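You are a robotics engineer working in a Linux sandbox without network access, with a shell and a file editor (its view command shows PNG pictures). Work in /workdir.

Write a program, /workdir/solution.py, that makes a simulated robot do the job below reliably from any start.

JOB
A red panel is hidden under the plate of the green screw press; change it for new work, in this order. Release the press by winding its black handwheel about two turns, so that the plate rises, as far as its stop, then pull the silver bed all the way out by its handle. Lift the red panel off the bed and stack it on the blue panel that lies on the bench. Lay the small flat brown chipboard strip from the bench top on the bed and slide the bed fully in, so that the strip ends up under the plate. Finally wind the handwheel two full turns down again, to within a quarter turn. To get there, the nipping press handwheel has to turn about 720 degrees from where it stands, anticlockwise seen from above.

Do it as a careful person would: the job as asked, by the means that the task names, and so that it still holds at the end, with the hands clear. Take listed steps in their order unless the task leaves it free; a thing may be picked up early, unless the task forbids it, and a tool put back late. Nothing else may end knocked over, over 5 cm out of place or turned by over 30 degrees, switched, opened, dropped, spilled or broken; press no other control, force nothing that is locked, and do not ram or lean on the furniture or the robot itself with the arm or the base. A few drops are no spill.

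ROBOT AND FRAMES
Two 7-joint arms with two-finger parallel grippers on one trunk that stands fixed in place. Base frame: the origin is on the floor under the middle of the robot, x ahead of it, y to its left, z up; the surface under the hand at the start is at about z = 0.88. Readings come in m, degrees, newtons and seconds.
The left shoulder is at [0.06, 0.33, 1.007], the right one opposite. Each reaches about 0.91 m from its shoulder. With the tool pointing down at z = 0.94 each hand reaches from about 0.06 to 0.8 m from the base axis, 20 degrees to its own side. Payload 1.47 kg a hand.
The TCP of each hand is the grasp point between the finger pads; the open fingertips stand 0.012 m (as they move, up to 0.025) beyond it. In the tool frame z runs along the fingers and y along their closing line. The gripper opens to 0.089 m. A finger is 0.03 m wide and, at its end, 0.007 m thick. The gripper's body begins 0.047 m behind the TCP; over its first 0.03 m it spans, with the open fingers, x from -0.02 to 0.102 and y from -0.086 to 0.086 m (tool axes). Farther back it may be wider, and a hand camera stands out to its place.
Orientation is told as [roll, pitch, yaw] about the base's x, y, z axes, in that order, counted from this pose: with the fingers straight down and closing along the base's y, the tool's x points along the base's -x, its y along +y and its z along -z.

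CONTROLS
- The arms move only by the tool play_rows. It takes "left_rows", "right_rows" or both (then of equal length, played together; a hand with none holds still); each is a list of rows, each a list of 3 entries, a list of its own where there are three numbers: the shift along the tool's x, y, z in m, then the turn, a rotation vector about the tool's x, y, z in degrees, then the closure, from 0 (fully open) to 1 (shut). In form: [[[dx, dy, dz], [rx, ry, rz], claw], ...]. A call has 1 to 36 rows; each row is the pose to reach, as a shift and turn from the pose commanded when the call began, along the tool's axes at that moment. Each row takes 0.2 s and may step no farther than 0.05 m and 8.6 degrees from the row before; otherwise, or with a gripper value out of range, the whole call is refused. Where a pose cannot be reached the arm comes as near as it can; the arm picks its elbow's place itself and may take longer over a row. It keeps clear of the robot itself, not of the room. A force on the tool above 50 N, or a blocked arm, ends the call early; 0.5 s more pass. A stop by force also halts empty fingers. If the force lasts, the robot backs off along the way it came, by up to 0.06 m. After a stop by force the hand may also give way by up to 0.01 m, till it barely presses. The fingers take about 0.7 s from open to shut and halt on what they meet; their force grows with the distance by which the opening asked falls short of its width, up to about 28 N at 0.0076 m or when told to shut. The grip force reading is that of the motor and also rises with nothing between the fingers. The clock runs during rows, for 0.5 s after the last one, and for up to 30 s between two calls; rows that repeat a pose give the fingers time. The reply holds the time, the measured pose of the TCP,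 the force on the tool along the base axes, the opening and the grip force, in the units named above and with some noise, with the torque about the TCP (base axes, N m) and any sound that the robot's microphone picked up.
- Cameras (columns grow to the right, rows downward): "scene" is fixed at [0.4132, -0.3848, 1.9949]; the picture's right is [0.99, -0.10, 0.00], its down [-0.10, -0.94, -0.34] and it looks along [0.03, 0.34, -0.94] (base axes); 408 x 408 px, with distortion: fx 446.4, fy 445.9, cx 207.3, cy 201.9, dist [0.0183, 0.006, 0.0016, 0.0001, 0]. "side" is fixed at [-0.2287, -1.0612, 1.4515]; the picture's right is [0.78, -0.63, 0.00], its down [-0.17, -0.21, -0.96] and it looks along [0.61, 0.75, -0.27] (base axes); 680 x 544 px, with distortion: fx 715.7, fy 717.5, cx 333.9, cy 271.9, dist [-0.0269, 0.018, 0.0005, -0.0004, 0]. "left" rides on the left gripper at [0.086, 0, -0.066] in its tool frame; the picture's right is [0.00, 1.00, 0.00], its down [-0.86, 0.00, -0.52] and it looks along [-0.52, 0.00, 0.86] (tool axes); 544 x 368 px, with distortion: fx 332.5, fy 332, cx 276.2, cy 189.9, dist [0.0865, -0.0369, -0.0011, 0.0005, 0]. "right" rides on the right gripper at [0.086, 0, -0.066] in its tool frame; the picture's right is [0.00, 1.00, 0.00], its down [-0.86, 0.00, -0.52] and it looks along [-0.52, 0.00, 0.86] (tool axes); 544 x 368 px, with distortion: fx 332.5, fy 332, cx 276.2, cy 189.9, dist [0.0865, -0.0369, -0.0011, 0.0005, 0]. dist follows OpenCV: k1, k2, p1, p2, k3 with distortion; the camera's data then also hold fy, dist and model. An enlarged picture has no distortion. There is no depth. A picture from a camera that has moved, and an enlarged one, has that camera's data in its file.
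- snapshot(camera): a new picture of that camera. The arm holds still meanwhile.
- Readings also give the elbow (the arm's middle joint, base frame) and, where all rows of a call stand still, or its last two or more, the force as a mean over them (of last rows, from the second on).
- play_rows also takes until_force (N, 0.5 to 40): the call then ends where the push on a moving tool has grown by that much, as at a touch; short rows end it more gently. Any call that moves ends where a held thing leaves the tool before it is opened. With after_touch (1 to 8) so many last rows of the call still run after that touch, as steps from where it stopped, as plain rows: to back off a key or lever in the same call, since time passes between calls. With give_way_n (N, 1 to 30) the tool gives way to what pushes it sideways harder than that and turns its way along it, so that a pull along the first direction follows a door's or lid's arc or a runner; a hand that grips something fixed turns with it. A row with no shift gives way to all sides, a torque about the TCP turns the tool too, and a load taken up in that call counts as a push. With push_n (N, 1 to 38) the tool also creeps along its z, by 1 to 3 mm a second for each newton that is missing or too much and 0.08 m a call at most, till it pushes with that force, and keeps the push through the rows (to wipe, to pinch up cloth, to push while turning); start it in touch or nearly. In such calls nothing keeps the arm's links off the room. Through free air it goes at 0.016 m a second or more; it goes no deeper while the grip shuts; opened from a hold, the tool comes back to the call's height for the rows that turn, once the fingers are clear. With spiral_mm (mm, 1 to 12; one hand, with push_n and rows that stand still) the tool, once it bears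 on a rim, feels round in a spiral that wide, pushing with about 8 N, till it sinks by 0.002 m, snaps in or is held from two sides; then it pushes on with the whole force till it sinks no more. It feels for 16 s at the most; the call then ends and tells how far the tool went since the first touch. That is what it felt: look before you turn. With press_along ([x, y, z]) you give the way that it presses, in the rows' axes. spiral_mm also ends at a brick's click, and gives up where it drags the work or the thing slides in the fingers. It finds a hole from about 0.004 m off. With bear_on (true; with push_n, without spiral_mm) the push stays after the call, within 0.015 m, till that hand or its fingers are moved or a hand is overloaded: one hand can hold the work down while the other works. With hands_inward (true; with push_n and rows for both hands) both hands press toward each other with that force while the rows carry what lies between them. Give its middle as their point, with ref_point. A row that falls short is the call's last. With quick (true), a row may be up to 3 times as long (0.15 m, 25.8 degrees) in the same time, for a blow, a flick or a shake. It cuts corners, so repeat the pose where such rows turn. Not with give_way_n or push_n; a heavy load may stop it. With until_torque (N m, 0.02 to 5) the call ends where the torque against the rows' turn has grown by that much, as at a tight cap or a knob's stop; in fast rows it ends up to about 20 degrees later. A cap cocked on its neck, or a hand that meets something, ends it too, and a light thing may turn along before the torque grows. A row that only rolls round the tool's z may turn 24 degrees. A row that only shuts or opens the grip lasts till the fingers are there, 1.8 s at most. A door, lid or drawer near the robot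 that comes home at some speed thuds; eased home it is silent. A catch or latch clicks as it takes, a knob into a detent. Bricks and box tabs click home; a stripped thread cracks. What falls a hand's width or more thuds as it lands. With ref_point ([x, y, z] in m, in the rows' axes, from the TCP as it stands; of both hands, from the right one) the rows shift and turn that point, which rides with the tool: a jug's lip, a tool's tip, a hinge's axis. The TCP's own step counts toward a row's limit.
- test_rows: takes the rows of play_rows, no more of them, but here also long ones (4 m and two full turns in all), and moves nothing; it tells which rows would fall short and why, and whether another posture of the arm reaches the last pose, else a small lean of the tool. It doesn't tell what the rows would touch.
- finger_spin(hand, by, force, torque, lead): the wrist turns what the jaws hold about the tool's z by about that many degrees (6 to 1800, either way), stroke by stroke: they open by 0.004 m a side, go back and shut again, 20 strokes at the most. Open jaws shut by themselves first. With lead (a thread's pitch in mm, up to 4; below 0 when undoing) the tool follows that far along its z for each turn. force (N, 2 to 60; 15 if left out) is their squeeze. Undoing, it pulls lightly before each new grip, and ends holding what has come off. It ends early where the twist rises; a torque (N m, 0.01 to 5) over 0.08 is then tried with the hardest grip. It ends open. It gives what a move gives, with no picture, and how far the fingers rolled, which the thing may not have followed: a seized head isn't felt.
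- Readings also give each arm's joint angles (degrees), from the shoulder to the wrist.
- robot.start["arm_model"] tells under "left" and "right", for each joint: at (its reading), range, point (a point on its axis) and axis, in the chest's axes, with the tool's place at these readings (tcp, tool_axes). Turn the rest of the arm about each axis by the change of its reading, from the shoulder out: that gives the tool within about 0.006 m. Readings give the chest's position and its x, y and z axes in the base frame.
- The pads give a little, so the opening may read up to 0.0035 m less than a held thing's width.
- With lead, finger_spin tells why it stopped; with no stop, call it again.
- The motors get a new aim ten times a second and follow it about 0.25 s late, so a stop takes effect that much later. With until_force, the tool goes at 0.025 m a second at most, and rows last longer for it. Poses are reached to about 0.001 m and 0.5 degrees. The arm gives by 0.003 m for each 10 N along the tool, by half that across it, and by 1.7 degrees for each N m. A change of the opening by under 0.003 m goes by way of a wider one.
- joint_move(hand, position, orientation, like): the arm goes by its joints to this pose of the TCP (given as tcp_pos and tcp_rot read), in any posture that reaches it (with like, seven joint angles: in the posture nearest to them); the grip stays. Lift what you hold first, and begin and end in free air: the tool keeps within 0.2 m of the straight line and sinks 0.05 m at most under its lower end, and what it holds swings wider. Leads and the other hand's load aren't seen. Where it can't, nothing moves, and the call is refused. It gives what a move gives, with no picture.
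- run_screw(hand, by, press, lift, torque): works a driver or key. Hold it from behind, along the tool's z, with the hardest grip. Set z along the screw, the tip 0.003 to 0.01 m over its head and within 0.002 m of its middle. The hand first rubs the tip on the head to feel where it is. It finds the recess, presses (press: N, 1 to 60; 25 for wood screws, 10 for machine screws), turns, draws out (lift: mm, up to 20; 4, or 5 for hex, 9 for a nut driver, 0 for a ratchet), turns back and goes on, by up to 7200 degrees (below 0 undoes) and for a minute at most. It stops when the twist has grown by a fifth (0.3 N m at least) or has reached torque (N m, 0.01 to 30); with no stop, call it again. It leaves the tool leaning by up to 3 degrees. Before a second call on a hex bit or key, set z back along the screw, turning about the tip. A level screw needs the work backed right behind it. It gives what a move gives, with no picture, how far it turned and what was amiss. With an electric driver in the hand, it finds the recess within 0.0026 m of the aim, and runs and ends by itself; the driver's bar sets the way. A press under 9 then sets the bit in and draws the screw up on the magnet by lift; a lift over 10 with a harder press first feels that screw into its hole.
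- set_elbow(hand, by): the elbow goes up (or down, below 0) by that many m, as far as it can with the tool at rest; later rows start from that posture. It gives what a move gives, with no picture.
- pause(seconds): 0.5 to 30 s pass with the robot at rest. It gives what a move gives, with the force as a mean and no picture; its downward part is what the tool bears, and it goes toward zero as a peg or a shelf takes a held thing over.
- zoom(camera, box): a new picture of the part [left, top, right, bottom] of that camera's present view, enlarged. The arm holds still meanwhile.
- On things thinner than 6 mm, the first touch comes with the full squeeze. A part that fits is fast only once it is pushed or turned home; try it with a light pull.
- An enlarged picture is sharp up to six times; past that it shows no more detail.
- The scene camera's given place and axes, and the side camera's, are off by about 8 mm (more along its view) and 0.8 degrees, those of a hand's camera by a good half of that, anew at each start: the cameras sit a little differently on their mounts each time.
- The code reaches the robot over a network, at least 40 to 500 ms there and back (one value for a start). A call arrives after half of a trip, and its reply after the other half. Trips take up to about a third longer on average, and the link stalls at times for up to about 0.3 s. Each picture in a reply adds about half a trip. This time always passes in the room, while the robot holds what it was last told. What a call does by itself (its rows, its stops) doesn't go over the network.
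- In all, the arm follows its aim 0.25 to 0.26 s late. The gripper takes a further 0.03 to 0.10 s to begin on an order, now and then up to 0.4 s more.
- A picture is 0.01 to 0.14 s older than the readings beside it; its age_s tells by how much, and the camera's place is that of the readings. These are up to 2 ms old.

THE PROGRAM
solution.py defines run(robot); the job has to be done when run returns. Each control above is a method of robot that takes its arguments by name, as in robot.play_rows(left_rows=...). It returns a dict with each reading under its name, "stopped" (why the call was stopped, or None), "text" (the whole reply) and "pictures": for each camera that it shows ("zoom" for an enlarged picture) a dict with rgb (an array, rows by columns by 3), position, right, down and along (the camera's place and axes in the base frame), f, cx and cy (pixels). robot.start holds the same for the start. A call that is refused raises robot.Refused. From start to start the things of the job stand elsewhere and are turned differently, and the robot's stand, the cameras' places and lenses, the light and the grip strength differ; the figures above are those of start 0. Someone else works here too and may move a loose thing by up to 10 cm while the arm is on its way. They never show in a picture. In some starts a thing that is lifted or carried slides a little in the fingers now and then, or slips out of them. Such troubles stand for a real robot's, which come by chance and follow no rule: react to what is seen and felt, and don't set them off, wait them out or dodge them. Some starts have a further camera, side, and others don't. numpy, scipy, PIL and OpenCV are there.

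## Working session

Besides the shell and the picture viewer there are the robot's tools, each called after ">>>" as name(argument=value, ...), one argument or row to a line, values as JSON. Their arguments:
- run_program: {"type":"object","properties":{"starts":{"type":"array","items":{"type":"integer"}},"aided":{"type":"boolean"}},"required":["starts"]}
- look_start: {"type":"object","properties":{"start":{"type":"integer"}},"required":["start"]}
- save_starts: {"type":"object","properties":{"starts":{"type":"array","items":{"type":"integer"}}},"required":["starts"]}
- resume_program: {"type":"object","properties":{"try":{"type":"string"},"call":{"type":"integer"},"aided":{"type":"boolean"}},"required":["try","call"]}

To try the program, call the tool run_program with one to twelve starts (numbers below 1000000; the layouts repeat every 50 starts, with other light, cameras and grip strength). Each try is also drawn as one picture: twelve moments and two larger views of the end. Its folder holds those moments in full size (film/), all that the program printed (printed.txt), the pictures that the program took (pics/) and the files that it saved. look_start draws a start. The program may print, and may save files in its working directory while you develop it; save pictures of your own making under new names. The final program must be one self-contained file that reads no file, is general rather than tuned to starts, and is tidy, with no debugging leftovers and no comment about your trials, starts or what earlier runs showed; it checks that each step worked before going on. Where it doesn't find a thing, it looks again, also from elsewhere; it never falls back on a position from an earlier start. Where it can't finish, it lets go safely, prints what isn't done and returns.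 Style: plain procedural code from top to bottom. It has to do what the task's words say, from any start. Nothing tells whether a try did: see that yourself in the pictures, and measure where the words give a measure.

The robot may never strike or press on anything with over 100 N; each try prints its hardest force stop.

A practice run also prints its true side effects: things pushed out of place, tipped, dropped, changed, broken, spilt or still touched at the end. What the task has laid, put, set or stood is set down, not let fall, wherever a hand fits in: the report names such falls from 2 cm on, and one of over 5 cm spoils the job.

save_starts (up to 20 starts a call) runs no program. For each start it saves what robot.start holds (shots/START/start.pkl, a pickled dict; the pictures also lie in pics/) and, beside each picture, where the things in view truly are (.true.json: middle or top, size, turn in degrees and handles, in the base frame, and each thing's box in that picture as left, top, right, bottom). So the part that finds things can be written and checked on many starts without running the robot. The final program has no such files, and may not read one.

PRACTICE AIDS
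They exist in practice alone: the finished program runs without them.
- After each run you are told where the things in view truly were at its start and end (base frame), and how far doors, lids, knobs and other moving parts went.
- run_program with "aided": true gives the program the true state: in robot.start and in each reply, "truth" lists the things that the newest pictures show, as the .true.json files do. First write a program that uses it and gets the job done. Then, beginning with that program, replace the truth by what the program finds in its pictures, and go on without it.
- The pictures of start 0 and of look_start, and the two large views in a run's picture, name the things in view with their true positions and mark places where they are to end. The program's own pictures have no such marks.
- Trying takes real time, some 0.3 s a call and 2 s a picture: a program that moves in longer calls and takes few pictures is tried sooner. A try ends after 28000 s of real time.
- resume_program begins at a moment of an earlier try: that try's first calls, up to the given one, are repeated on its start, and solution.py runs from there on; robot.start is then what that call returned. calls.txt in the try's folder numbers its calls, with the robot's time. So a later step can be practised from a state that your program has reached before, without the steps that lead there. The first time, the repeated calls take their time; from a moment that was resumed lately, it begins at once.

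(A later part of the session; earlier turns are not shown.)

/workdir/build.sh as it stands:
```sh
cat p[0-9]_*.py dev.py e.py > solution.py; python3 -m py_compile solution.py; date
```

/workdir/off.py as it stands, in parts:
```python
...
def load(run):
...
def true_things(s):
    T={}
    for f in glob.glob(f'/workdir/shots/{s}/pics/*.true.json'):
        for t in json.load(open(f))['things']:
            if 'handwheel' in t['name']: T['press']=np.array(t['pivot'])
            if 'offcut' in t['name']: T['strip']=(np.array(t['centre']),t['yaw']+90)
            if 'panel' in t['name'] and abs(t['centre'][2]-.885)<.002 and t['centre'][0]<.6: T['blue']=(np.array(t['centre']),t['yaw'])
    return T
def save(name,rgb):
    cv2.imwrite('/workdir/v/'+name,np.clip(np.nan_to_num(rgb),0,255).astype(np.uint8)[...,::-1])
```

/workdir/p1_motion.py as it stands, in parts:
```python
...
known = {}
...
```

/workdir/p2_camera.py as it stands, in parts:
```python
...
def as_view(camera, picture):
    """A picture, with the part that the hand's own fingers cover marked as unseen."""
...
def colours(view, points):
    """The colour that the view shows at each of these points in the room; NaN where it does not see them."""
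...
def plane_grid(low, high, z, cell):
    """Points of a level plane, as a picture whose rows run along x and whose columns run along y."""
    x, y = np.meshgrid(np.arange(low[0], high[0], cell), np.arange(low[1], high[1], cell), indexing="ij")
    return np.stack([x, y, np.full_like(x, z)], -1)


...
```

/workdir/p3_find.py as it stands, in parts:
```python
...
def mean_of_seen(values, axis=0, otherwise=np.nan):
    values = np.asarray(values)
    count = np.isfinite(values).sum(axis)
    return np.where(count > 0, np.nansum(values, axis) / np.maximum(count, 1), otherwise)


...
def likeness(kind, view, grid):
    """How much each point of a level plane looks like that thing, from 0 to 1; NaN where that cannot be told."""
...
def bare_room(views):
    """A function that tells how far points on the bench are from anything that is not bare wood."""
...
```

```bash
cd /workdir && cat p5_room.py p6_panel.py dev.py e.py off.py t8.py
```

```text
# ---------------------------------------------------------------- room for the hands

def fingertip(width):
    """How far the fingertips stand beyond the TCP at this opening."""
    return np.sqrt(0.055 ** 2 - (width / 2 - 0.009) ** 2) - 0.030


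def hand_points(pose, width):
    """Points all over the outside of a hand: fingers, knuckles, body, wrist and camera."""
    half = width / 2
    slices = [(0, 0.015, half + 0.007, fingertip(width)), (0, 0.016, half + 0.012, 0.005),
              (0, 0.018, half + 0.024, -0.015), (0, 0.02, half + 0.04, -0.035), (0, 0.02, half + 0.04, -0.07),
              (-0.01, 0.05, 0.05, -0.11), (0, 0.04, 0.04, -0.16), (0, 0.04, 0.04, -0.21), (0, 0.045, 0.045, -0.26),
              (0.084, 0.02, 0.02, -0.047), (0.084, 0.02, 0.02, -0.09)]
    points = [[x + i * half_x, j * half_y, z] for x, half_x, half_y, z in slices for i in (-1, 0, 1) for j in (-1, 0, 1)]
    return pose[0] + np.array(points) @ pose[1].T


def edge_points(thing):
    """Points round the lower edge of a flat thing."""
    points = outline(thing["size"], 0.01)[0]
    return thing["middle"] + np.c_[points, np.full(len(points), -thing["size"][2])] @ about(UP, thing["yaw"]).T


def beyond(points, thing):
    """How far each point lies outside the thing's outline, seen from above; below 0 inside it."""
    local = ((points - thing["middle"]) @ about(UP, thing["yaw"]))[..., :2]
    return (np.abs(local) - np.array(thing["size"][:2]) / 2).max(-1)


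def press_room(points, pulled):
    """The least distance of these points from the press, with its bed `pulled` out, and from what stands beside it."""
    along, across, height = press_axes(points)
    blocks = [(BED_FRONT - pulled, BED_HALF_WIDTH, BED_HEIGHT),
              (HANDLE_BAR - pulled - 0.006, HANDLE_HALF_WIDTH + 0.006, BED_HEIGHT + 0.006),
              (BED_FRONT, np.inf, BASE_HEIGHT), (-PLATE_HALF[0], np.inf, PLATE_HEIGHT), (-0.04, np.inf, np.inf)]
    gaps = [[front - along, np.abs(across) - half_width, height - top] for front, half_width, top in blocks]
    gaps.append([NEIGHBOUR_CORNER[0] - along, NEIGHBOUR_CORNER[1] - across, 0 * height])
    gaps.append([np.hypot(along, across) - WHEEL_RADIUS - 0.012, WHEEL_HEIGHT - 0.01 - height, 0 * height])
    return np.linalg.norm(np.maximum(gaps, 0), axis=1).min()


def at_ease(poses):
    """Whether the arms reach these poses with bent elbows and wrists, clear of each other."""
    limbs = []
    for hand, pose in poses.items():
        joints = solve_arm(hand, pose)
        if joints is None or joints[3] < 48 or joints[5] < 18 or abs(joints[6]) > 135:
            return False
        points = arm_frames(hand, joints)[2][[1, 3, 5, 6]]
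        limbs.append(np.linspace(points[:-1], points[1:], 6).reshape(-1, 3))
    return len(limbs) == 1 or np.linalg.norm(limbs[0][:, None] - limbs[1], axis=-1).min() > 0.15


def carry_stages(start, goal, turn, pulled, low, hands_at):
    """The way of a carried thing, as (middle, degrees turned), from just over `start` to just over `goal`.

    It comes straight away from the press, is turned where there is room, and goes straight in again. It keeps `low`
    over the bench and rises only to cross the bed. `hands_at` gives the points of the hands at a stage.
    """
    def at_height(middle, height):
        return np.r_[middle[:2], known["bench"] + height + start["size"][2]]

    high = BED_HEIGHT + 0.013
    legs = []
    for thing in (start, goal):
        leg = []
        for back in np.arange(0, 0.2, 0.015):
            leg.append(at_height(thing["middle"] - back * heading(known["press"][2]), high if on_bed(thing) else low))
            if press_axes(leg[-1])[0] < -0.25 and (on_bed(thing) or press_room(
                    edge_points(dict(thing, middle=leg[-1])), pulled) > 0.012):
                break
        legs.append(leg)
    count = int(max(np.linalg.norm(legs[0][-1] - legs[1][-1]) / 0.015, abs(turn) / 3)) + 3
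    places, turns = np.linspace(legs[0][-1], legs[1][-1], count), np.linspace(0, turn, count)
    blocked = []
    for place, turned in zip(places, turns):
        middle = at_height(place, low)
        body = edge_points(dict(start, middle=middle, yaw=start["yaw"] + turned))
        blocked.append(press_room(np.vstack([body, hands_at(middle, turned)]), pulled) < 0.012)
    heights = np.where(np.convolve(blocked, np.ones(3), "same") > 0, high, low + 0.008)
    return ([(middle, 0.0) for middle in legs[0]] + list(zip(map(at_height, places, heights), turns))
            + [(middle, turn) for middle in legs[1][::-1]])


def free_places(size, others):
    """Places on the bare front of the bench for a thing of this size, clear of the press and of `others`."""
    for along in np.arange(-0.44, -0.26, 0.025):
        for across in np.arange(-0.5, 0.51, 0.025):
            middle = on_press(along, across, size[2])
            if known["bare_room"](middle)[0] > size[1] / 2 + 0.012 and all(
                    beyond(middle, known[kind]) > size[1] / 2 + 0.03 for kind in others if kind in known):
                yield middle

# ---------------------------------------------------------------- the red panel, carried between two hands

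EDGE_OPENING = 0.03
EDGE_CLEAR, EDGE_SQUEEZE = 0.006, -0.012


def edge_poses(middle, line, hold, gap):
    """Both hands at opposite edges of a panel, each `gap` outside it with the pad of its outer finger.

    `middle` is that of the panel's top face, `line` the heading from the right hand to the left one, and
    `hold` tells the panel's span along that line and how far each hand leans outward.
    """
    poses = {}
    for hand in HANDS:
        outward, camera_side = SIDE[hand] * heading(line), heading(line - 90)
        sin, cos = np.sin(np.radians(hold[hand])), np.cos(np.radians(hold[hand]))
        along = -sin * outward - cos * UP
        contact = middle + (hold["span"] / 2 + gap) * outward + (0.002 + 0.007 * sin - PANEL[2]) * UP
        position = contact - EDGE_OPENING / 2 * (cos * outward - sin * UP) - fingertip(EDGE_OPENING) * along
        poses[hand] = position, np.column_stack([camera_side, np.cross(along, camera_side), along])
    return poses


def line_of(panel, span):
    return (panel["yaw"] + (0 if span == PANEL[0] else 90)) % 180


def edge_hands(middle, line, hold, gap):
    return np.vstack([hand_points(pose, EDGE_OPENING) for pose in edge_poses(middle, line, hold, gap).values()])


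def can_hold(panel, hold, pulled):
    """Whether both hands can come down to this panel's edges."""
    line = line_of(panel, hold["span"])
    points = np.vstack([edge_hands(panel["middle"] + rise * UP, line, hold, EDGE_CLEAR) for rise in (0.005, 0.045)])
    return (25 < line < 155 and press_room(points, pulled) > 0.005
            and at_ease(edge_poses(panel["middle"], line, hold, 0)))


def holds(panel):
    """The ways to hold a panel, the most natural first."""
    spans = sorted(PANEL[:2], key=lambda span: abs(line_of(panel, span) - 90))
    return [dict(span=span, left=left, right=right) for left, right in ((20, 20), (32, 20), (20, 32)) for span in spans]


def plan_carry(panel, goal, pulled, choices):
    """One of these holds and the stages by which it takes the panel to `goal`, or None."""
    for hold in choices:
        if can_hold(panel, hold, pulled) and can_hold(goal, hold, pulled):
            line = line_of(panel, hold["span"])

            def hands_at(middle, turned):
                return edge_hands(middle, line + turned, hold, 0)

            stages = carry_stages(panel, goal, line_of(goal, hold["span"]) - line, pulled, PANEL[2] + 0.005, hands_at)
            if press_room(np.vstack([hands_at(*stage) for stage in stages]), pulled) > 0.005 and all(
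                    at_ease(edge_poses(middle, line + turned, hold, 0)) for middle, turned in stages[5::6]):
                return dict(hold=hold, stages=stages, goal=goal)
    return None


def plan_parking(panel, goal, pulled, final_hold):
    """A carry to a free place on the bench, from which `final_hold` takes the panel to `goal` with the bed `pulled`."""
    first_holds = [hold for hold in holds(panel) if can_hold(panel, hold, known["pulled"])]
    places = [dict(panel, middle=middle, yaw=yaw) for middle in free_places(PANEL, ("blue", "strip"))
              for yaw in (45, 55, 70, 90, 110, 125, 135)]
    places.sort(key=lambda place: abs(place["middle"][1]) + 0.3 * np.linalg.norm(place["middle"] - goal["middle"])
                + abs(line_of(place, final_hold["span"]) - 90) / 1000)
    for place in places if first_holds else []:
        points = edge_points(place)
        if (abs(line_of(place, final_hold["span"]) - 90) < 50 and known["bare_room"](points).min() > 0.012
                and press_room(points, known["pulled"]) > 0.02
                and all(beyond(points, known[kind]).min() > 0.025 for kind in ("blue", "strip") if kind in known)):
            plan = plan_carry(panel, place, known["pulled"], first_holds)
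            if plan and plan_carry(place, goal, pulled, [final_hold]):
                return plan
    return None


def next_move(red, blue):
    """What brings the red panel nearer to lying on the blue one: a plan for a carry, or a place for the bed."""
    for askew in (0, 15, -15, 30, -30, 45, -45):
        goal = dict(blue, middle=blue["middle"] + PANEL[2] * UP, yaw=blue["yaw"] + askew)
        options = [(pulled, hold) for pulled in (known["pulled"], 0.09, 0.05, 0.025, 0.012, 0.0)
                   if pulled <= known["pulled"] for hold in holds(goal) if can_hold(goal, hold, pulled)]
        for pulled, hold in options:
            plan = plan_carry(red, goal, pulled, [hold])
            if plan and pulled == known["pulled"]:
                return plan
            if plan and not on_bed(red):
                return pulled
        for pulled, hold in options:
            plan = plan_parking(red, goal, pulled, hold)
            if plan:
                return plan
    raise Trouble("the hands find no way to bring the red panel onto the blue one")


def squeezing(line):
    return min(SIDE[hand] * force(hand) @ heading(line) for hand in HANDS)


def both(*stages):
    return {hand: [poses[hand] for poses in stages] for hand in HANDS}


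def let_go_of_panel(line):
    """Part the hands along their line and raise them."""
    apart = {hand: shifted(known["aim"][hand], SIDE[hand] * (EDGE_CLEAR - EDGE_SQUEEZE) * heading(line))
             for hand in HANDS}
    play(both(apart), step=0.005)
    travel(both({hand: shifted(apart[hand], 0.045 * UP) for hand in HANDS}), step=0.02)


def carry_panel(panel, plan):
    """Take the panel between both hands and set it down at the plan's goal; True where it was held all the way."""
    hold = plan["hold"]
    over = edge_poses(panel["middle"] + 0.045 * UP, line_of(panel, hold["span"]), hold, EDGE_CLEAR)
    travel({hand: [(*shifted(over[hand], 0.05 * (UP - heading(known["press"][2]))), EDGE_OPENING), over[hand]]
            for hand in HANDS}, step=0.03, turn=6)
    settle()
    panel = find_again("red", [look(hand) for hand in HANDS], panel)
    plan = panel and plan_carry(panel, plan["goal"], known["pulled"], [hold])
    if not plan:
        return False
    line = line_of(panel, hold["span"])
    beside = edge_poses(panel["middle"], line, hold, EDGE_CLEAR)
    if play(both({hand: shifted(beside[hand], 0.012 * UP) for hand in HANDS}), step=0.005, until_force=6):
        travel(both(over))
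        return False
    squeezed = edge_poses(panel["middle"], line, hold, EDGE_SQUEEZE)
    for hand in HANDS:
        if play({hand: [shifted(beside[hand], -0.004 * UP)]}, step=0.002, until_force=3):
            rise = max(known["aim"][hand][0][2] + 0.003 - beside[hand][0][2], -0.001) * UP
            beside[hand], squeezed[hand] = shifted(beside[hand], rise), shifted(squeezed[hand], rise)
    play(both(beside, squeezed, squeezed, squeezed), step=0.003)
    held = squeezing(line) > 6
    stages = plan["stages"]
    for part in (stages[:1], stages[1:]):
        if held:
            ended = play(both(*[edge_poses(middle, line + turned, hold, EDGE_SQUEEZE) for middle, turned in part]),
                         step=0.018 if len(part) > 1 else 0.005, turn=3.5)
            held = not ended and squeezing(line + part[-1][1]) > 5
    camera_side = known["aim"]["left"][1][:, 0]
    line = np.degrees(np.arctan2(camera_side[1], camera_side[0])) + 90
    if squeezing(line) > 3:
        lowest = edge_poses(np.r_[0, 0, known["bench"] + PANEL[2] - 0.004], line, hold, 0)["left"][0][2]
        down = (lowest - known["aim"]["left"][0][2]) * UP
        play(both({hand: shifted(known["aim"][hand], down) for hand in HANDS}), step=0.002, until_force=5)
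    let_go_of_panel(line)
    return held


def blue_showing(red):
    """The share of a panel's area that is seen to be blue on the bench."""
    cell = 0.004
    grid = plane_grid((0.12, -0.7), (0.78, 0.7), known["bench"] + PANEL[2], cell)
    blue = mean_of_seen([likeness("blue", view, grid) for view in known["views"]], otherwise=0) > 0.6
    return np.sum(blue & (beyond(grid, red) > 0.008) & (beyond(grid, red) < 0.2)) * cell ** 2 / (PANEL[0] * PANEL[1])


def stack_red():
    """Lift the red panel off the bed and stack it squarely on the blue one, by way of the bench where need be."""
    goal = None
    for _ in range(9):
        hidden = "blue" in known and (over_bed(known["blue"]["middle"], 0.03) or goal is not None)
        found = seek("red") if hidden else seek("red", "blue")
        red = found["red"]
        if red is None or "blue" not in known:
            raise Trouble("the %s panel is not to be seen" % ("blue" if red else "red"))
        if goal is not None and not on_bed(red) and floor_of(red) > known["bench"] + PANEL[2] / 2:
            off = np.linalg.norm((red["middle"] - goal["middle"])[:2]), abs(wrap(red["yaw"] - goal["yaw"], 180))
            askew = abs(wrap(goal["yaw"] - goal["blue"]["yaw"], 180)) > 5
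            if off[0] < 0.008 and off[1] < 6 and blue_showing(red) < (0.25 if askew else 0.04):
                known["blue"] = goal["blue"]
                return
        move = next_move(red, known["blue"])
        goal = None
        if isinstance(move, dict):
            if carry_panel(red, move) and floor_of(move["goal"]) > known["bench"] + PANEL[2] / 2:
                goal = dict(move["goal"], blue=known["blue"])
        else:
            rest()
            slide_bed(move)
    raise Trouble("the red panel does not come to lie on the blue one")

# ---- dev hooks
import pickle as _pk, time as _tm
_LOG=open('log.txt','w'); _PICS=[]
def log(*a):
    print(*[np.round(x,4).tolist() if isinstance(x,np.ndarray) else (round(float(x),4) if isinstance(x,(float,np.floating)) else x) for x in a],file=_LOG,flush=True)
class Spy:
    def __init__(s,r): s._r=r; s.Refused=r.Refused; s.start=r.start; s.n=0; s.truth={}
    def __getattr__(s,name):
        def f(**kw):
            import traceback
            who='>'.join(x.name for x in traceback.extract_stack()[-5:-1] if x.name not in('play','travel','<module>','run','_run_code','_run_module_as_main','g','run_path','_run_module_code'))
            s.n+=1
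            try: r=getattr(s._r,name)(**kw)
            except s.Refused as e: log(s.n,who,name,'REFUSED',e); raise
            o={k:v for k,v in kw.items() if not k.endswith('_rows') and k not in('position','orientation','like')}
            hs=[h for h in HANDS if h+'_rows' in kw or kw.get('hand')==h]
            log(s.n,f"t={r.get('time')}",who,'' if name=='play_rows' else name,o or '',*[f"| {h[0]} n={len(kw.get(h+'_rows',[]))} p={r[h+'_tcp_pos']} F={r.get(h+'_mean force',r[h+'_wrist_force'])} w={r[h+'_gripper_width']} g={r[h+'_grasp_force']} q={[int(x) for x in r[h+'_joint angles']]}".replace(', ',',') for h in hs if h+'_tcp_pos' in r])
            for l in r['text'].split('\n'):
                if not l.startswith(('left_','right_','time','chest','stops so far','picture')) and 'joints allow' not in l and name not in('snapshot','zoom'): log('    >',l[:220])
            if name in('snapshot','zoom'):
                _PICS.append((s.n,who,kw["camera"],r["pictures"],{"truth":r.get("truth",[]),"w":{h:opening(h) for h in HANDS}}))
                for t in r.get("truth",[]):
                    if "handwheel" in t["name"] and "wheel" in who: log("    true wheel",t["now"],"known before",known.get("wound"))
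            for t in r.get('truth',[]): s.truth.setdefault(t['name'],[]).append(t)
            s.last=r
            return r
        return f
def dump(robot):
    ps=[(n,w,c,{k:{**p,'rgb':cv2.imencode('.png',np.ascontiguousarray(p['rgb']))[1]} for k,p in pics.items()},r) for n,w,c,pics,r in _PICS]
    _pk.dump({'start':robot.start,'pics':ps,'known':{k:v for k,v in known.items() if k not in('robot','reply','bare_room','views')}},open('log.pkl','wb'))

def resume(robot,run):
    old=_pk.load(open(f'/workdir/runs/{run}/log.pkl','rb'))['known']
    robot.start=robot.pause(seconds=0.5); robot.start['arm_model']=old['arm_model']
    wake(robot); known.update({k:v for k,v in old.items() if k not in('aim','width')})
def brief(x):
    if isinstance(x,dict): return '{'+' '.join(f'{k}={brief(v)}' for k,v in x.items() if k not in('size','stages'))+'}'
    if isinstance(x,(list,tuple)): return '('+','.join(brief(v) for v in x)+')'
    if isinstance(x,np.ndarray): return str(np.round(x,4).tolist()).replace(' ','') if x.size<5 else 'arr'
    if isinstance(x,(float,np.floating)): return f'{x:.3f}'
    return str(x)
def spy_on(*names):
    def wrapit(n,f):
        def g(*a,**k):
            t=_tm.process_time(); r=f(*a,**k); log('  ##',n,f'{_tm.process_time()-t:.1f}s ->',brief(r)); return r
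        return g
    for n in names: globals()[n]=wrapit(n,globals()[n])
def run(robot):
    robot=Spy(robot); resume(robot,'012_start13')
    d=_pk.load(open('/workdir/runs/012_start13/log.pkl','rb'))
    known['blue']=dict(middle=np.array([.509,.046,.89]),yaw=75,size=PANEL)
    spy_on('next_move','seek','find_again','blue_showing','squeezing','carry_panel')
    try:
        stack_red()
    finally: dump(robot)
# offline helpers
import pickle,glob,sys,time,json
import numpy as np,cv2
np.set_printoptions(precision=4,suppress=True,linewidth=160)
import os
for f in sorted(glob.glob('/workdir/p[0-9]_*.py')): exec(open(f).read())
BENCH_HEIGHT=0.88
CAM=np.array([0.086,0,-0.066])
def fake_reply(h,p,w):
    c=np.column_stack([p['right'],p['down'],p['along']])
    T=np.array([[0,1,0],[-.856,0,-.517],[-.517,0,.856]]).T
    R=c@T.T; pos=p['position']-R@CAM
    known['reply']={h+'_tcp_pos':pos,h+'_tcp_rot':Rotation.from_matrix(R@TOOL_DOWN).as_euler('xyz',degrees=True),h+'_gripper_width':w}
def load(run):
    d=pickle.load(open(f'/workdir/runs/{run}/log.pkl','rb'))
    known.clear(); known.update(mount={'left':np.zeros(6),'right':np.zeros(6)},pulled=0.0,bench=0.88,arm_model=d['start'].get('arm_model'),chest=np.array([0,0,1.007]))
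    V=[]
    for h in HANDS:
        if h in d['start'].get('pictures',{}):
            known['reply']=d['start']; V.append(dict(as_view(h,d['start']['pictures'][h]),n=0,who='start',truth=d['start'].get('truth',[])))
    for n,who,c,pics,r in d['pics']:
        p=dict(list(pics.values())[0]); p['rgb']=cv2.imdecode(p['rgb'],1)
        if c in HANDS: fake_reply(c,p,r.get('w',{}).get(c,0.089))
        V.append(dict(as_view(c,p),n=n,who=who,truth=r.get('truth',[])))
    return d,V
def true_things(s):
    T={}
    for f in glob.glob(f'/workdir/shots/{s}/pics/*.true.json'):
        for t in json.load(open(f))['things']:
            if 'handwheel' in t['name']: T['press']=np.array(t['pivot'])
            if 'offcut' in t['name']: T['strip']=(np.array(t['centre']),t['yaw']+90)
            if 'panel' in t['name'] and abs(t['centre'][2]-.885)<.002 and t['centre'][0]<.6: T['blue']=(np.array(t['centre']),t['yaw'])
    return T
def save(name,rgb):
    cv2.imwrite('/workdir/v/'+name,np.clip(np.nan_to_num(rgb),0,255).astype(np.uint8)[...,::-1])
exec(open('off.py').read())
exec(open('dev.py').read().split('def brief')[1].join(['def brief','']).split('def spy_on')[0])
d,V=load('012_start13'); known.update(d['known'])
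for s in range(30):
    T=true_things(s); known['press']=np.r_[T['press'][:2],0]; known['bench']=.88; known['pulled']=.15
    blue=known['blue']=dict(middle=np.r_[T['blue'][0][:2],.89],yaw=T['blue'][1],size=PANEL)
    known['strip']=dict(middle=np.r_[T['strip'][0][:2],.884],yaw=T['strip'][1],size=STRIP)
    known['bare_room']=lambda p: np.minimum(press_axes(np.atleast_2d(p))[0]+.495,-.15-press_axes(np.atleast_2d(p))[0])
    red=dict(middle=on_press(-.15,0,.052),yaw=90,size=PANEL); out=[]; t0=time.time()
    try:
        for i in range(5):
            m=next_move(red,blue)
            if isinstance(m,dict):
                out.append(f"{list(m['hold'].values())}->{brief(m['goal']['middle'][:2])} {wrap(m['goal']['yaw'],180):.0f} n={len(m['stages'])}"); red=m['goal']
                if red['middle'][2]>.895: break
            else: out.append(f'bed {m}'); known['pulled']=m
    except Trouble as e: out.append(str(e))
    print(s,round(wrap(blue['yaw'],180)),' | '.join(out),f'{time.time()-t0:.1f}s')
```

```bash
cd /workdir && sh build.sh
```

```text
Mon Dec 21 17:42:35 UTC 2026
```

>>> resume_program(
  try="012_start13",
  call=64,
  aided=true,
)

```text
start 13: the program ran to its end; ended at 271 s after 53 calls; force stops 0; side effects: none; picture: runs/015_start13/film.png
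truly, at the start (base frame, m): nipping press handwheel middle [0.783, 0.02, 1.146], turned to 719.6 degrees (shut 0.0, open 1080.0); nipping press bed middle [0.757, 0.02, 0.917], slid to 0.0 (shut 0.0, open 0.15); paper-faced lid panel middle [0.795, 0.02, 0.927], turned -90.0 degrees; paper-faced lid panel middle [0.509, 0.046, 0.885], turned 75.0 degrees; chipboard offcut middle [0.404, 0.377, 0.882], turned -136.0 degrees
truly, at the end (base frame, m): nipping press handwheel middle [0.783, 0.02, 1.146], turned to 1.8 degrees (shut 0.0, open 1080.0); nipping press bed middle [0.706, 0.02, 0.917], slid to 0.0506 (shut 0.0, open 0.15); paper-faced lid panel middle [0.511, 0.047, 0.895], turned -105.0 degrees; paper-faced lid panel middle [0.509, 0.046, 0.885], turned 75.0 degrees; chipboard offcut middle [0.404, 0.377, 0.882], turned -136.0 degrees; nipping press bed plate top [0.744, 0.02, 0.922], turned -90.0 degrees; foil press switch middle [0.733, 0.385, 1.108], turned to -8.0 degrees (shut -8.0, open 8.0); foil press dial middle [0.728, 0.462, 1.108], turned to -60.0 degrees (shut -60.0, open 60.0); foil press lever middle [0.83, 0.333, 1.26], turned to -0.0 degrees (shut 0.0, open 60.0); paper-faced lid panel middle [0.733, 0.24, 0.885], turned 0.0 degrees; sanding block middle [0.67, -0.42, 0.895], turned 0.0 degrees; hot foil head middle [0.795, 0.424, 1.008], slid to -0.0 (shut 0.0, open 0.04); paste brush middle [0.73, -0.335, 0.888], turned 0.0 degrees; nipping press platen middle [0.795, 0.02, 0.973], slid to 0.0 (shut 0.0, open 0.027); foil press bed middle [0.757, 0.43, 0.917], slid to 0.0 (shut 0.0, open 0.15)
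truly, parts that move: nipping press handwheel turns from 0 (shut) to 1080 (open) degrees: 719.6 at the start, 1.8 to 719.6 on the way, 1.8 at the end; nipping press bed slides from 0 (shut) to 150 (open) mm: 0 at the start, 0 to 150 on the way, 50.6 at the end; nipping press platen slides from 0 (shut) to 27 (open) mm: 0 at the start, 0 to 0 on the way, 0 at the end; foil press switch turns from -8 (shut) to 8 (open) degrees: -8 at the start, -8 to -8 on the way, -8 at the end; panels drawer slides from 0 (shut) to 340 (open) mm: 0 at the start, 0 to 0 on the way, 0 at the end; foil press dial turns from -60 (shut) to 60 (open) degrees: -60 at the start, -60 to -60 on the way, -60 at the end; foil press lever turns from 0 (shut) to 60 (open) degrees: -0 at the start, -0 to -0 on the way, -0 at the end; hot foil head slides from 0 (shut) to 40 (open) mm: -0 at the start, -0 to -0 on the way, -0 at the end
```

```bash
cd /workdir && cat runs/015_start13/printed.txt; cut -c1-330 runs/015_start13/log.txt
```

```text
1 t=151.3 resume pause {'seconds': 0.5}
2 t=153.9 seek   | l n=5 p=[0.4963,0.2104,1.2073] F=[-0.7,0.9,-0.4] w=0.0885 g=0.1 q=[6,-18,9,102,-2,74,16] | r n=5 p=[0.4956,-0.2085,1.2092] F=[0.2,0.2,0.5] w=0.0888 g=0.0 q=[2,-18,13,102,-1,74,15]
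3 t=155.2 stack_red>seek>settle pause {'seconds': 0.5}
4 t=None stack_red>seek>look snapshot {'camera': 'left'}
5 t=None stack_red>seek>look snapshot {'camera': 'right'}
  ## seek 5.5s -> {red={middle=[0.6449,0.0193,0.9316] yaw=89.999 clear=1.000 share=0.657} blue={middle=[0.5096,0.0452,0.8896] yaw=74.737 clear=0.835 share=0.530} strip={middle=[0.6902,0.17,0.8836] yaw=0.018 clear=0.527 share=0.625}}
  ## next_move 2.0s -> {hold={span=0.160 left=20 right=20} goal={middle=[0.3808,0.1692,0.8896] yaw=90 clear=1.000 share=0.657}}
6 t=167.5 carry_panel   | l n=11 p=[0.6463,0.1007,1.0018] F=[-0.1,0.0,0.4] w=0.0296 g=0.1 q=[7,26,9,79,15,69,11] | r n=11 p=[0.6451,-0.0603,1.0005] F=[0.2,0.3,-0.6] w=0.0299 g=0.0 q=[7,29,15,76,12,68,16]
7 t=168.8 stack_red>carry_panel>settle pause {'seconds': 0.5}
8 t=None stack_red>carry_panel>look snapshot {'camera': 'left'}
9 t=None stack_red>carry_panel>look snapshot {'camera': 'right'}
  ## find_again 0.2s -> {middle=[0.644,0.0193,0.9316] yaw=89.585 clear=1.000 share=0.925}
10 t=172.6 stack_red>carry_panel  {'until_force': 6} | l n=8 p=[0.6441,0.0994,0.9668] F=[0.5,-0.5,0.0] w=0.0296 g=0.0 q=[7,27,9,84,16,64,9] | r n=8 p=[0.6434,-0.0624,0.9663] F=[0.8,0.5,0.5] w=0.0299 g=0.0 q=[6,29,15,81,12,63,15]
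11 t=175.4 stack_red>carry_panel  {'until_force': 3} | l n=8 p=[0.6444,0.0993,0.9529] F=[0.2,-0.1,1.1] w=0.0296 g=0.1 q=[7,27,9,85,16,62,8]
    > stopped in row 8 (left hand): the force on the tool changed by as much as was asked; the commanded pose now lies on the row's line, as far along as the tool got
12 t=178.1 stack_red>carry_panel  {'until_force': 3} | r n=8 p=[0.6439,-0.0618,0.9527] F=[-0.7,-0.3,0.2] w=0.0295 g=0.1 q=[6,30,15,82,12,61,14]
    > stopped in row 8 (right hand): the force on the tool changed by as much as was asked; the commanded pose now lies on the row's line, as far along as the tool got
13 t=180.8 stack_red>carry_panel   | l n=9 p=[0.6479,0.0913,0.9558] F=[0.62,11.83,0.66] w=0.0316 g=5.8 q=[9,28,9,83,15,63,10] | r n=9 p=[0.6468,-0.0534,0.9559] F=[-1.38,-11.52,1.49] w=0.0318 g=5.5 q=[8,31,15,80,11,62,16]
  ## squeezing 0.0s -> 11.530
14 t=182.2 stack_red>carry_panel   | l n=3 p=[0.6475,0.0918,0.9664] F=[1.1,10.9,-1.1] w=0.0316 g=5.8 q=[9,28,9,82,15,64,11] | r n=3 p=[0.6466,-0.0527,0.9658] F=[-2.2,-11.8,-0.7] w=0.0318 g=4.9 q=[8,31,15,79,11,63,17]
  ## squeezing 0.0s -> 10.908
15 t=188.3 stack_red>carry_panel   | l n=26 p=[0.3829,0.2384,0.9279] F=[2.1,19.2,-0.1] w=0.0329 g=9.0 q=[2,-25,2,149,24,56,-9] | r n=26 p=[0.3827,0.0955,0.924] F=[-1.3,-18.5,-1.1] w=0.0332 g=9.0 q=[21,7,28,121,14,39,39]
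  ## squeezing 0.0s -> 18.500
  ## squeezing 0.0s -> 18.500
16 t=190.9 stack_red>carry_panel  {'until_force': 5} | l n=10 p=[0.3824,0.2387,0.9148] F=[-0.2,0.0,-0.5] w=0.0416 g=0.0 q=[2,-24,2,151,25,53,-10] | r n=10 p=[0.3828,0.0958,0.914] F=[-0.5,0.5,-0.2] w=0.0304 g=0.7 q=[22,8,28,122,14,37,39]
    > stopped in row 9 (right hand): the force on the tool changed by as much as was asked; the commanded pose now lies on the row's line, as far along as the tool got
17 t=192.5 carry_panel>let_go_of_panel   | l n=4 p=[0.3821,0.2565,0.915] F=[-0.3,0.0,-0.3] w=0.0299 g=0.1 q=[1,-24,0,151,23,54,-12] | r n=4 p=[0.3826,0.0784,0.9139] F=[0.2,0.2,1.0] w=0.0304 g=0.1 q=[20,5,27,125,16,37,36]
18 t=194.7 carry_panel>let_go_of_panel   | l n=3 p=[0.3826,0.2562,0.9597] F=[-0.4,-0.7,0.1] w=0.0299 g=0.0 q=[0,-28,0,146,21,62,-8] | r n=3 p=[0.3826,0.0792,0.9588] F=[0.1,-0.1,-0.4] w=0.0304 g=0.1 q=[20,1,27,121,17,45,37]
  ## carry_panel 0.6s -> True
19 t=197.5 seek   | l n=10 p=[0.4978,0.213,1.2096] F=[0.4,0.8,-0.4] w=0.0888 g=0.0 q=[-2,-18,16,102,0,74,14] | r n=10 p=[0.4994,-0.213,1.2146] F=[-0.7,0.8,-0.5] w=0.0891 g=0.1 q=[5,-16,10,100,-4,76,16]
20 t=198.9 stack_red>seek>settle pause {'seconds': 0.5}
21 t=None stack_red>seek>look snapshot {'camera': 'left'}
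22 t=None stack_red>seek>look snapshot {'camera': 'right'}
  ## seek 6.6s -> {red={middle=[0.3839,0.1669,0.8896] yaw=-89.999 clear=1.000 share=1.000} blue={middle=[0.5098,0.0456,0.8896] yaw=74.902 clear=0.847 share=0.530} strip={middle=[0.6892,0.1699,0.8836] yaw=-0.000 clear=0.515 share=0.688}}
  ## next_move 0.5s -> 0.050
23 t=209.2 stack_red>rest   | l n=4 p=[0.42,0.3009,1.22] F=[-0.2,-0.2,0.2] w=0.0888 g=0.0 q=[-2,-37,5,116,2,75,2] | r n=4 p=[0.4216,-0.3002,1.2185] F=[0.3,-0.4,0.3] w=0.0891 g=0.0 q=[4,-36,1,116,-1,75,5]
24 t=212.3 slide_bed>read_bed   | r n=11 p=[0.4149,0.0199,1.0708] F=[0.2,0.1,0.9] w=0.0695 g=0.0 q=[29,-3,18,105,-8,69,-39]
25 t=None stack_red>slide_bed>read_bed>look snapshot {'camera': 'right'}
26 t=215.3 stack_red>slide_bed   | r n=3 p=[0.4538,0.0194,0.9613] F=[0.0,-0.5,0.3] w=0.0316 g=0.1 q=[28,5,17,114,-12,52,-38]
27 t=217.3 stack_red>slide_bed  {'until_force': 8} | r n=6 p=[0.4545,0.0192,0.932] F=[-0.4,0.2,0.4] w=0.0316 g=0.1 q=[28,7,16,117,-14,48,-37]
28 t=218.8 stack_red>slide_bed>set_opening   | r n=1 p=[0.4541,0.0191,0.9318] F=[-0.31,-0.03,0.28] w=0.0095 g=27.9 q=[27,7,16,117,-14,48,-37]
29 t=221.0 stack_red>slide_bed   | r n=7 p=[0.5526,0.0189,0.9318] F=[-4.2,-2.2,1.1] w=0.0095 g=28.2 q=[25,21,14,98,-15,52,-43]
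30 t=222.8 stack_red>slide_bed   | r n=2 p=[0.5551,0.0188,0.9711] F=[-0.8,-1.5,-0.2] w=0.0323 g=0.0 q=[24,19,14,94,-14,57,-45]
31 t=224.3 slide_bed>read_bed   | r n=3 p=[0.5141,0.0184,1.0703] F=[-0.8,0.0,-1.2] w=0.0701 g=0.1 q=[25,11,16,89,-11,71,-45]
32 t=None stack_red>slide_bed>read_bed>look snapshot {'camera': 'right'}
33 t=229.0 seek   | l n=11 p=[0.4954,0.2112,1.2097] F=[0.7,0.2,0.1] w=0.0888 g=0.0 q=[-2,-19,16,103,0,74,13] | r n=11 p=[0.4976,-0.2093,1.2105] F=[0.2,0.9,-0.5] w=0.0889 g=0.0 q=[10,-17,6,102,-4,74,17]
34 t=230.3 stack_red>seek>settle pause {'seconds': 0.5}
35 t=None stack_red>seek>look snapshot {'camera': 'left'}
36 t=None stack_red>seek>look snapshot {'camera': 'right'}
  ## seek 5.8s -> {red={middle=[0.3837,0.1667,0.8896] yaw=-89.971 clear=1.000 share=1.000} blue={middle=[0.509,0.0453,0.8896] yaw=74.719 clear=0.917 share=1.000} strip={middle=[0.69,0.1699,0.8836] yaw=-0.001 clear=0.498 share=0.646}}
  ## next_move 0.5s -> {hold={span=0.160 left=20 right=20} goal={middle=[0.509,0.0453,0.8996] yaw=74.719 clear=0.917 share=1.000}}
37 t=241.9 carry_panel   | l n=17 p=[0.3836,0.2466,0.9578] F=[0.8,0.2,-1.3] w=0.0296 g=0.1 q=[3,-27,-1,146,22,62,-8] | r n=17 p=[0.3827,0.0857,0.9586] F=[0.0,0.7,-0.5] w=0.0303 g=0.0 q=[23,1,24,121,18,43,35]
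38 t=243.2 stack_red>carry_panel>settle pause {'seconds': 0.5}
39 t=None stack_red>carry_panel>look snapshot {'camera': 'left'}
40 t=None stack_red>carry_panel>look snapshot {'camera': 'right'}
  ## find_again 0.3s -> {middle=[0.3831,0.1661,0.8896] yaw=89.999 clear=1.000 share=0.925}
41 t=246.8 stack_red>carry_panel  {'until_force': 6} | l n=7 p=[0.3822,0.2465,0.9238] F=[0.0,-0.1,-0.5] w=0.0296 g=0.0 q=[4,-25,-1,150,23,56,-10] | r n=7 p=[0.3831,0.0869,0.9244] F=[-0.3,0.9,0.0] w=0.0303 g=0.1 q=[24,5,24,124,18,37,34]
42 t=249.5 stack_red>carry_panel  {'until_force': 3} | l n=8 p=[0.3828,0.2465,0.9105] F=[-0.4,0.3,0.1] w=0.0296 g=0.0 q=[4,-23,-1,151,24,53,-11]
    > stopped in row 8 (left hand): the force on the tool changed by as much as was asked; the commanded pose now lies on the row's line, as far along as the tool got
43 t=252.2 stack_red>carry_panel  {'until_force': 3} | r n=8 p=[0.383,0.0868,0.9103] F=[-0.2,-1.4,0.3] w=0.0303 g=0.2 q=[24,6,24,125,18,35,34]
    > stopped in row 8 (right hand): the force on the tool changed by as much as was asked; the commanded pose now lies on the row's line, as far along as the tool got
44 t=254.9 stack_red>carry_panel   | l n=9 p=[0.3841,0.2368,0.9141] F=[1.42,21.07,-0.6] w=0.0329 g=10.6 q=[5,-23,0,150,23,53,-8] | r n=9 p=[0.3852,0.0949,0.9138] F=[-3.04,-20.4,6.14] w=0.0341 g=9.0 q=[25,8,24,122,15,37,38]
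  ## squeezing 0.0s -> 20.400
45 t=256.3 stack_red>carry_panel   | l n=3 p=[0.3842,0.2357,0.9273] F=[1.4,19.6,-0.4] w=0.0329 g=9.4 q=[4,-24,0,149,23,55,-7] | r n=3 p=[0.3854,0.0938,0.9221] F=[-1.0,-20.4,-1.7] w=0.0341 g=9.3 q=[25,7,24,121,15,39,38]
  ## squeezing 0.0s -> 19.600
46 t=260.3 stack_red>carry_panel   | l n=16 p=[0.5289,0.1159,0.9268] F=[3.3,14.5,-0.9] w=0.0324 g=7.2 q=[11,10,6,112,21,57,-8] | r n=16 p=[0.492,-0.0225,0.9241] F=[-4.7,-14.3,0.3] w=0.0335 g=7.6 q=[16,5,15,122,18,39,34]
  ## squeezing 0.0s -> 14.857
  ## squeezing 0.0s -> 14.857
47 t=261.9 stack_red>carry_panel  {'until_force': 5} | l n=10 p=[0.53,0.1174,0.9232] F=[-0.9,1.7,-1.1] w=0.0304 g=0.2 q=[11,10,6,112,20,57,-8] | r n=10 p=[0.4925,-0.0232,0.9235] F=[0.7,-1.8,-0.2] w=0.0309 g=1.1 q=[16,6,15,122,17,39,34]
    > stopped in row 4 (right hand): the force on the tool changed by as much as was asked; the commanded pose now lies on the row's line, as far along as the tool got
48 t=263.5 carry_panel>let_go_of_panel   | l n=4 p=[0.534,0.1335,0.9244] F=[0.6,-0.3,0.3] w=0.0294 g=0.1 q=[10,10,5,112,21,58,-10] | r n=4 p=[0.4877,-0.0397,0.9239] F=[-0.7,-0.6,0.8] w=0.0302 g=0.1 q=[15,3,15,124,19,39,31]
49 t=265.7 carry_panel>let_go_of_panel   | l n=3 p=[0.5341,0.1326,0.9685] F=[-0.7,-0.7,0.2] w=0.0294 g=0.0 q=[10,8,5,108,20,64,-8] | r n=3 p=[0.488,-0.0398,0.9685] F=[0.0,0.0,-0.4] w=0.0302 g=0.0 q=[14,0,14,121,18,46,33]
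  ## carry_panel 0.6s -> True
50 t=268.8 seek   | l n=7 p=[0.4998,0.215,1.2122] F=[-1.2,0.2,0.1] w=0.0884 g=0.0 q=[7,-17,8,101,-4,74,17] | r n=7 p=[0.4989,-0.2134,1.2117] F=[-0.1,-0.2,0.8] w=0.0888 g=0.1 q=[8,-17,8,101,-4,75,16]
51 t=270.2 stack_red>seek>settle pause {'seconds': 0.5}
52 t=None stack_red>seek>look snapshot {'camera': 'left'}
53 t=None stack_red>seek>look snapshot {'camera': 'right'}
  ## seek 4.8s -> {red={middle=[0.5111,0.0463,0.8996] yaw=74.888 clear=0.934 share=1.000} blue=None strip={middle=[0.6899,0.1699,0.8836] yaw=0.003 clear=0.501 share=0.729}}
  ## blue_showing 0.1s -> 0.000
```

View /workdir/runs/015_start13/film.png

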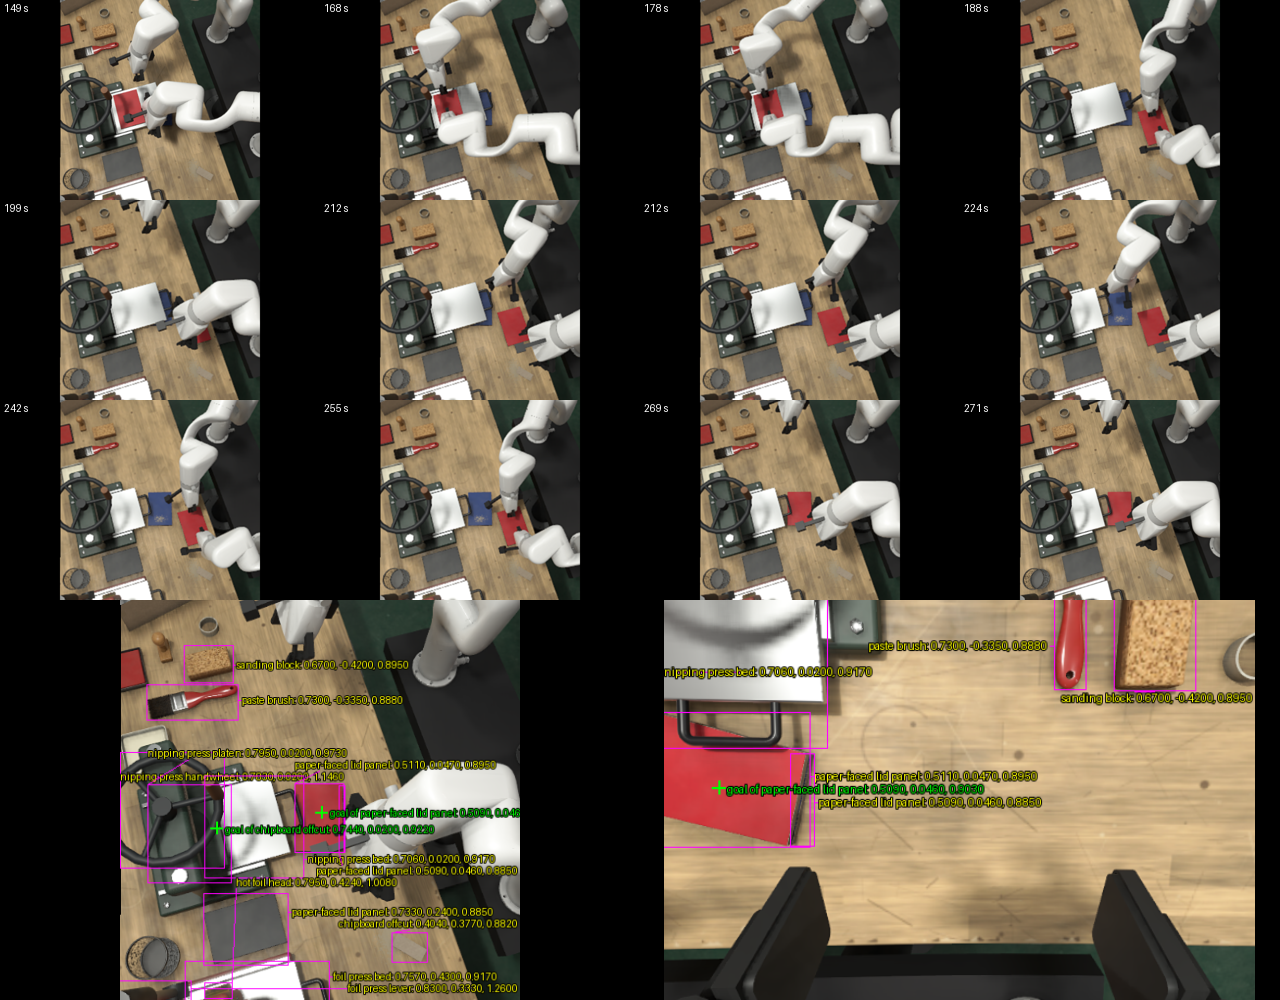

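```bash
cd /workdir && cat > t9.py <<'E'
exec(open('off.py').read())
d,V=load('015_start13'); known.update(d['known']); known['pulled']=.15
vs=V[:2]
grid=plane_grid((0.12,-0.7),(0.78,0.7),known['bench']+.004,0.002)
top=mean_of_seen([colours(v,grid) for v in vs])
al=mean_of_seen([likeness('strip',v,grid) for v in vs])
wd=np.nan_to_num([likeness('wood',v,grid) for v in vs]).max(0)
room=bare_room(vs)(grid.reshape(-1,3)).reshape(grid.shape[:2])
im=np.vstack([np.nan_to_num(top)[::-1,::-1],np.repeat(np.nan_to_num(al,nan=.3)[::-1,::-1,None]*255,3,2),np.repeat(np.clip(room[::-1,::-1,None]*2500,0,255),3,2)])
save('a.png',im)
save('b.png',np.hstack([v['rgb'] for v in vs]))
E
python3 t9.py
```

```text
(no output)
```

View /workdir/v/a.png

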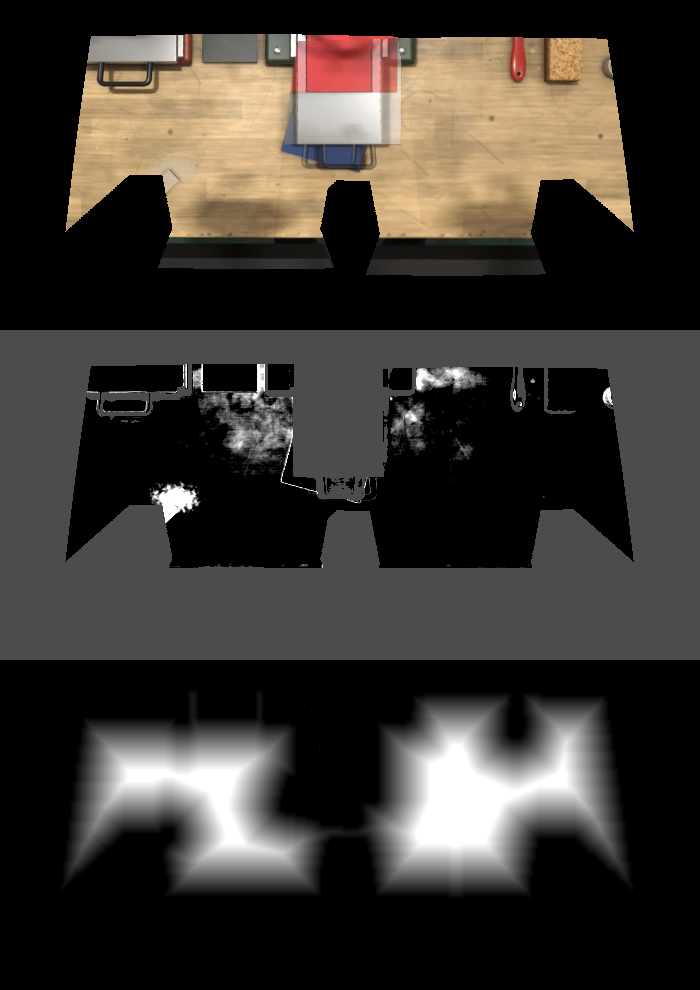

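View /workdir/v/b.png

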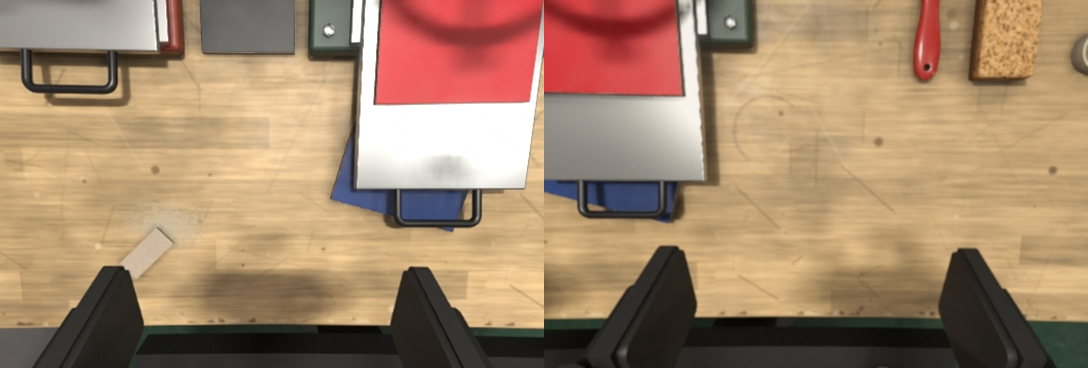

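```bash
cd /workdir && cat t4.py; ls shots | tr '\n' ' '; ls runs | tr '\n' ' '; nproc
```

```text
exec(open('off.py').read())
def err(f,t): return 'NONE' if f is None else f"{(f['middle'][:2]-t[0][:2])*1e3} {wrap(f['yaw']-t[1],180):.1f} c={f['clear']:.2f} s={f['share']:.2f}"
np.set_printoptions(precision=1)
for s in (9,8,10,15,13,5):
    d,V=load(f'008_start{s}'); calibrate(V); T=true_things(s)
    t=time.time(); p=find_press(V[4:]); known['press']=p
    print(s,'press',(p[:2]-T['press'][:2])*1e3,p[2],'w',[round(float(wheel_score([v],T['press'])),2) for v in V[4:6]],'h',[round(float(handle_score([v],p,0)),2) for v in V],'bed',find_bed(V[4:]),'peg',find_peg(V[4]),find_peg(V[5]),round(time.time()-t,1))
    for k in('blue','strip'):
        t=time.time();print('   ',k,err(find_flat(k,V[2:4],known['bench']),T[k]),'|',err(find_flat(k,V,known['bench']),T[k]),round(time.time()-t,1))
for s in range(30):
    st=pickle.load(open(f'shots/{s}/start.pkl','rb')); T=true_things(s)
    known.update(mount={},bench=.88,reply=st)
    V={h:as_view(h,st['pictures'][h]) for h in HANDS}
    print(s,err(find_flat('blue',[V['right']],.88),T['blue']),'|',err(find_flat('strip',[V['left']],.88),T['strip']))
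0 1 10 11 12 13 14 15 16 17 18 19 2 20 21 22 23 24 25 26 27 28 29 3 4 5 6 7 8 9 003_start0 004_start0 005_start0 006_start0 007_start2 007_start9 008_start10 008_start13 008_start15 008_start5 008_start8 008_start9 009_start9 010_start9 011_start10 011_start13 011_start21 012_start10 012_start13 012_start21 013_start21 014_start13 015_start13 2
```

```bash
cd /workdir && cat > t10.py <<'E'
exec(open('off.py').read())
tiles=[]
for s in range(30):
    st=pickle.load(open(f'shots/{s}/start.pkl','rb')); T=true_things(s)
    known.update(mount={},bench=.88,reply=st)
    v=as_view('left',st['pictures']['left']); c=T['strip'][0]
    g=plane_grid(c[:2]-.08,c[:2]+.0799,.884,.001)
    im=np.nan_to_num(colours(v,g))[::-1,::-1].astype(np.uint8).copy(); cv2.putText(im,str(s),(2,12),0,.45,(255,255,255)); tiles.append(im)
save('a.png',np.vstack([np.hstack(tiles[i:i+6]) for i in range(0,30,6)]))
E
python3 t10.py
```

```text
(no output)
```

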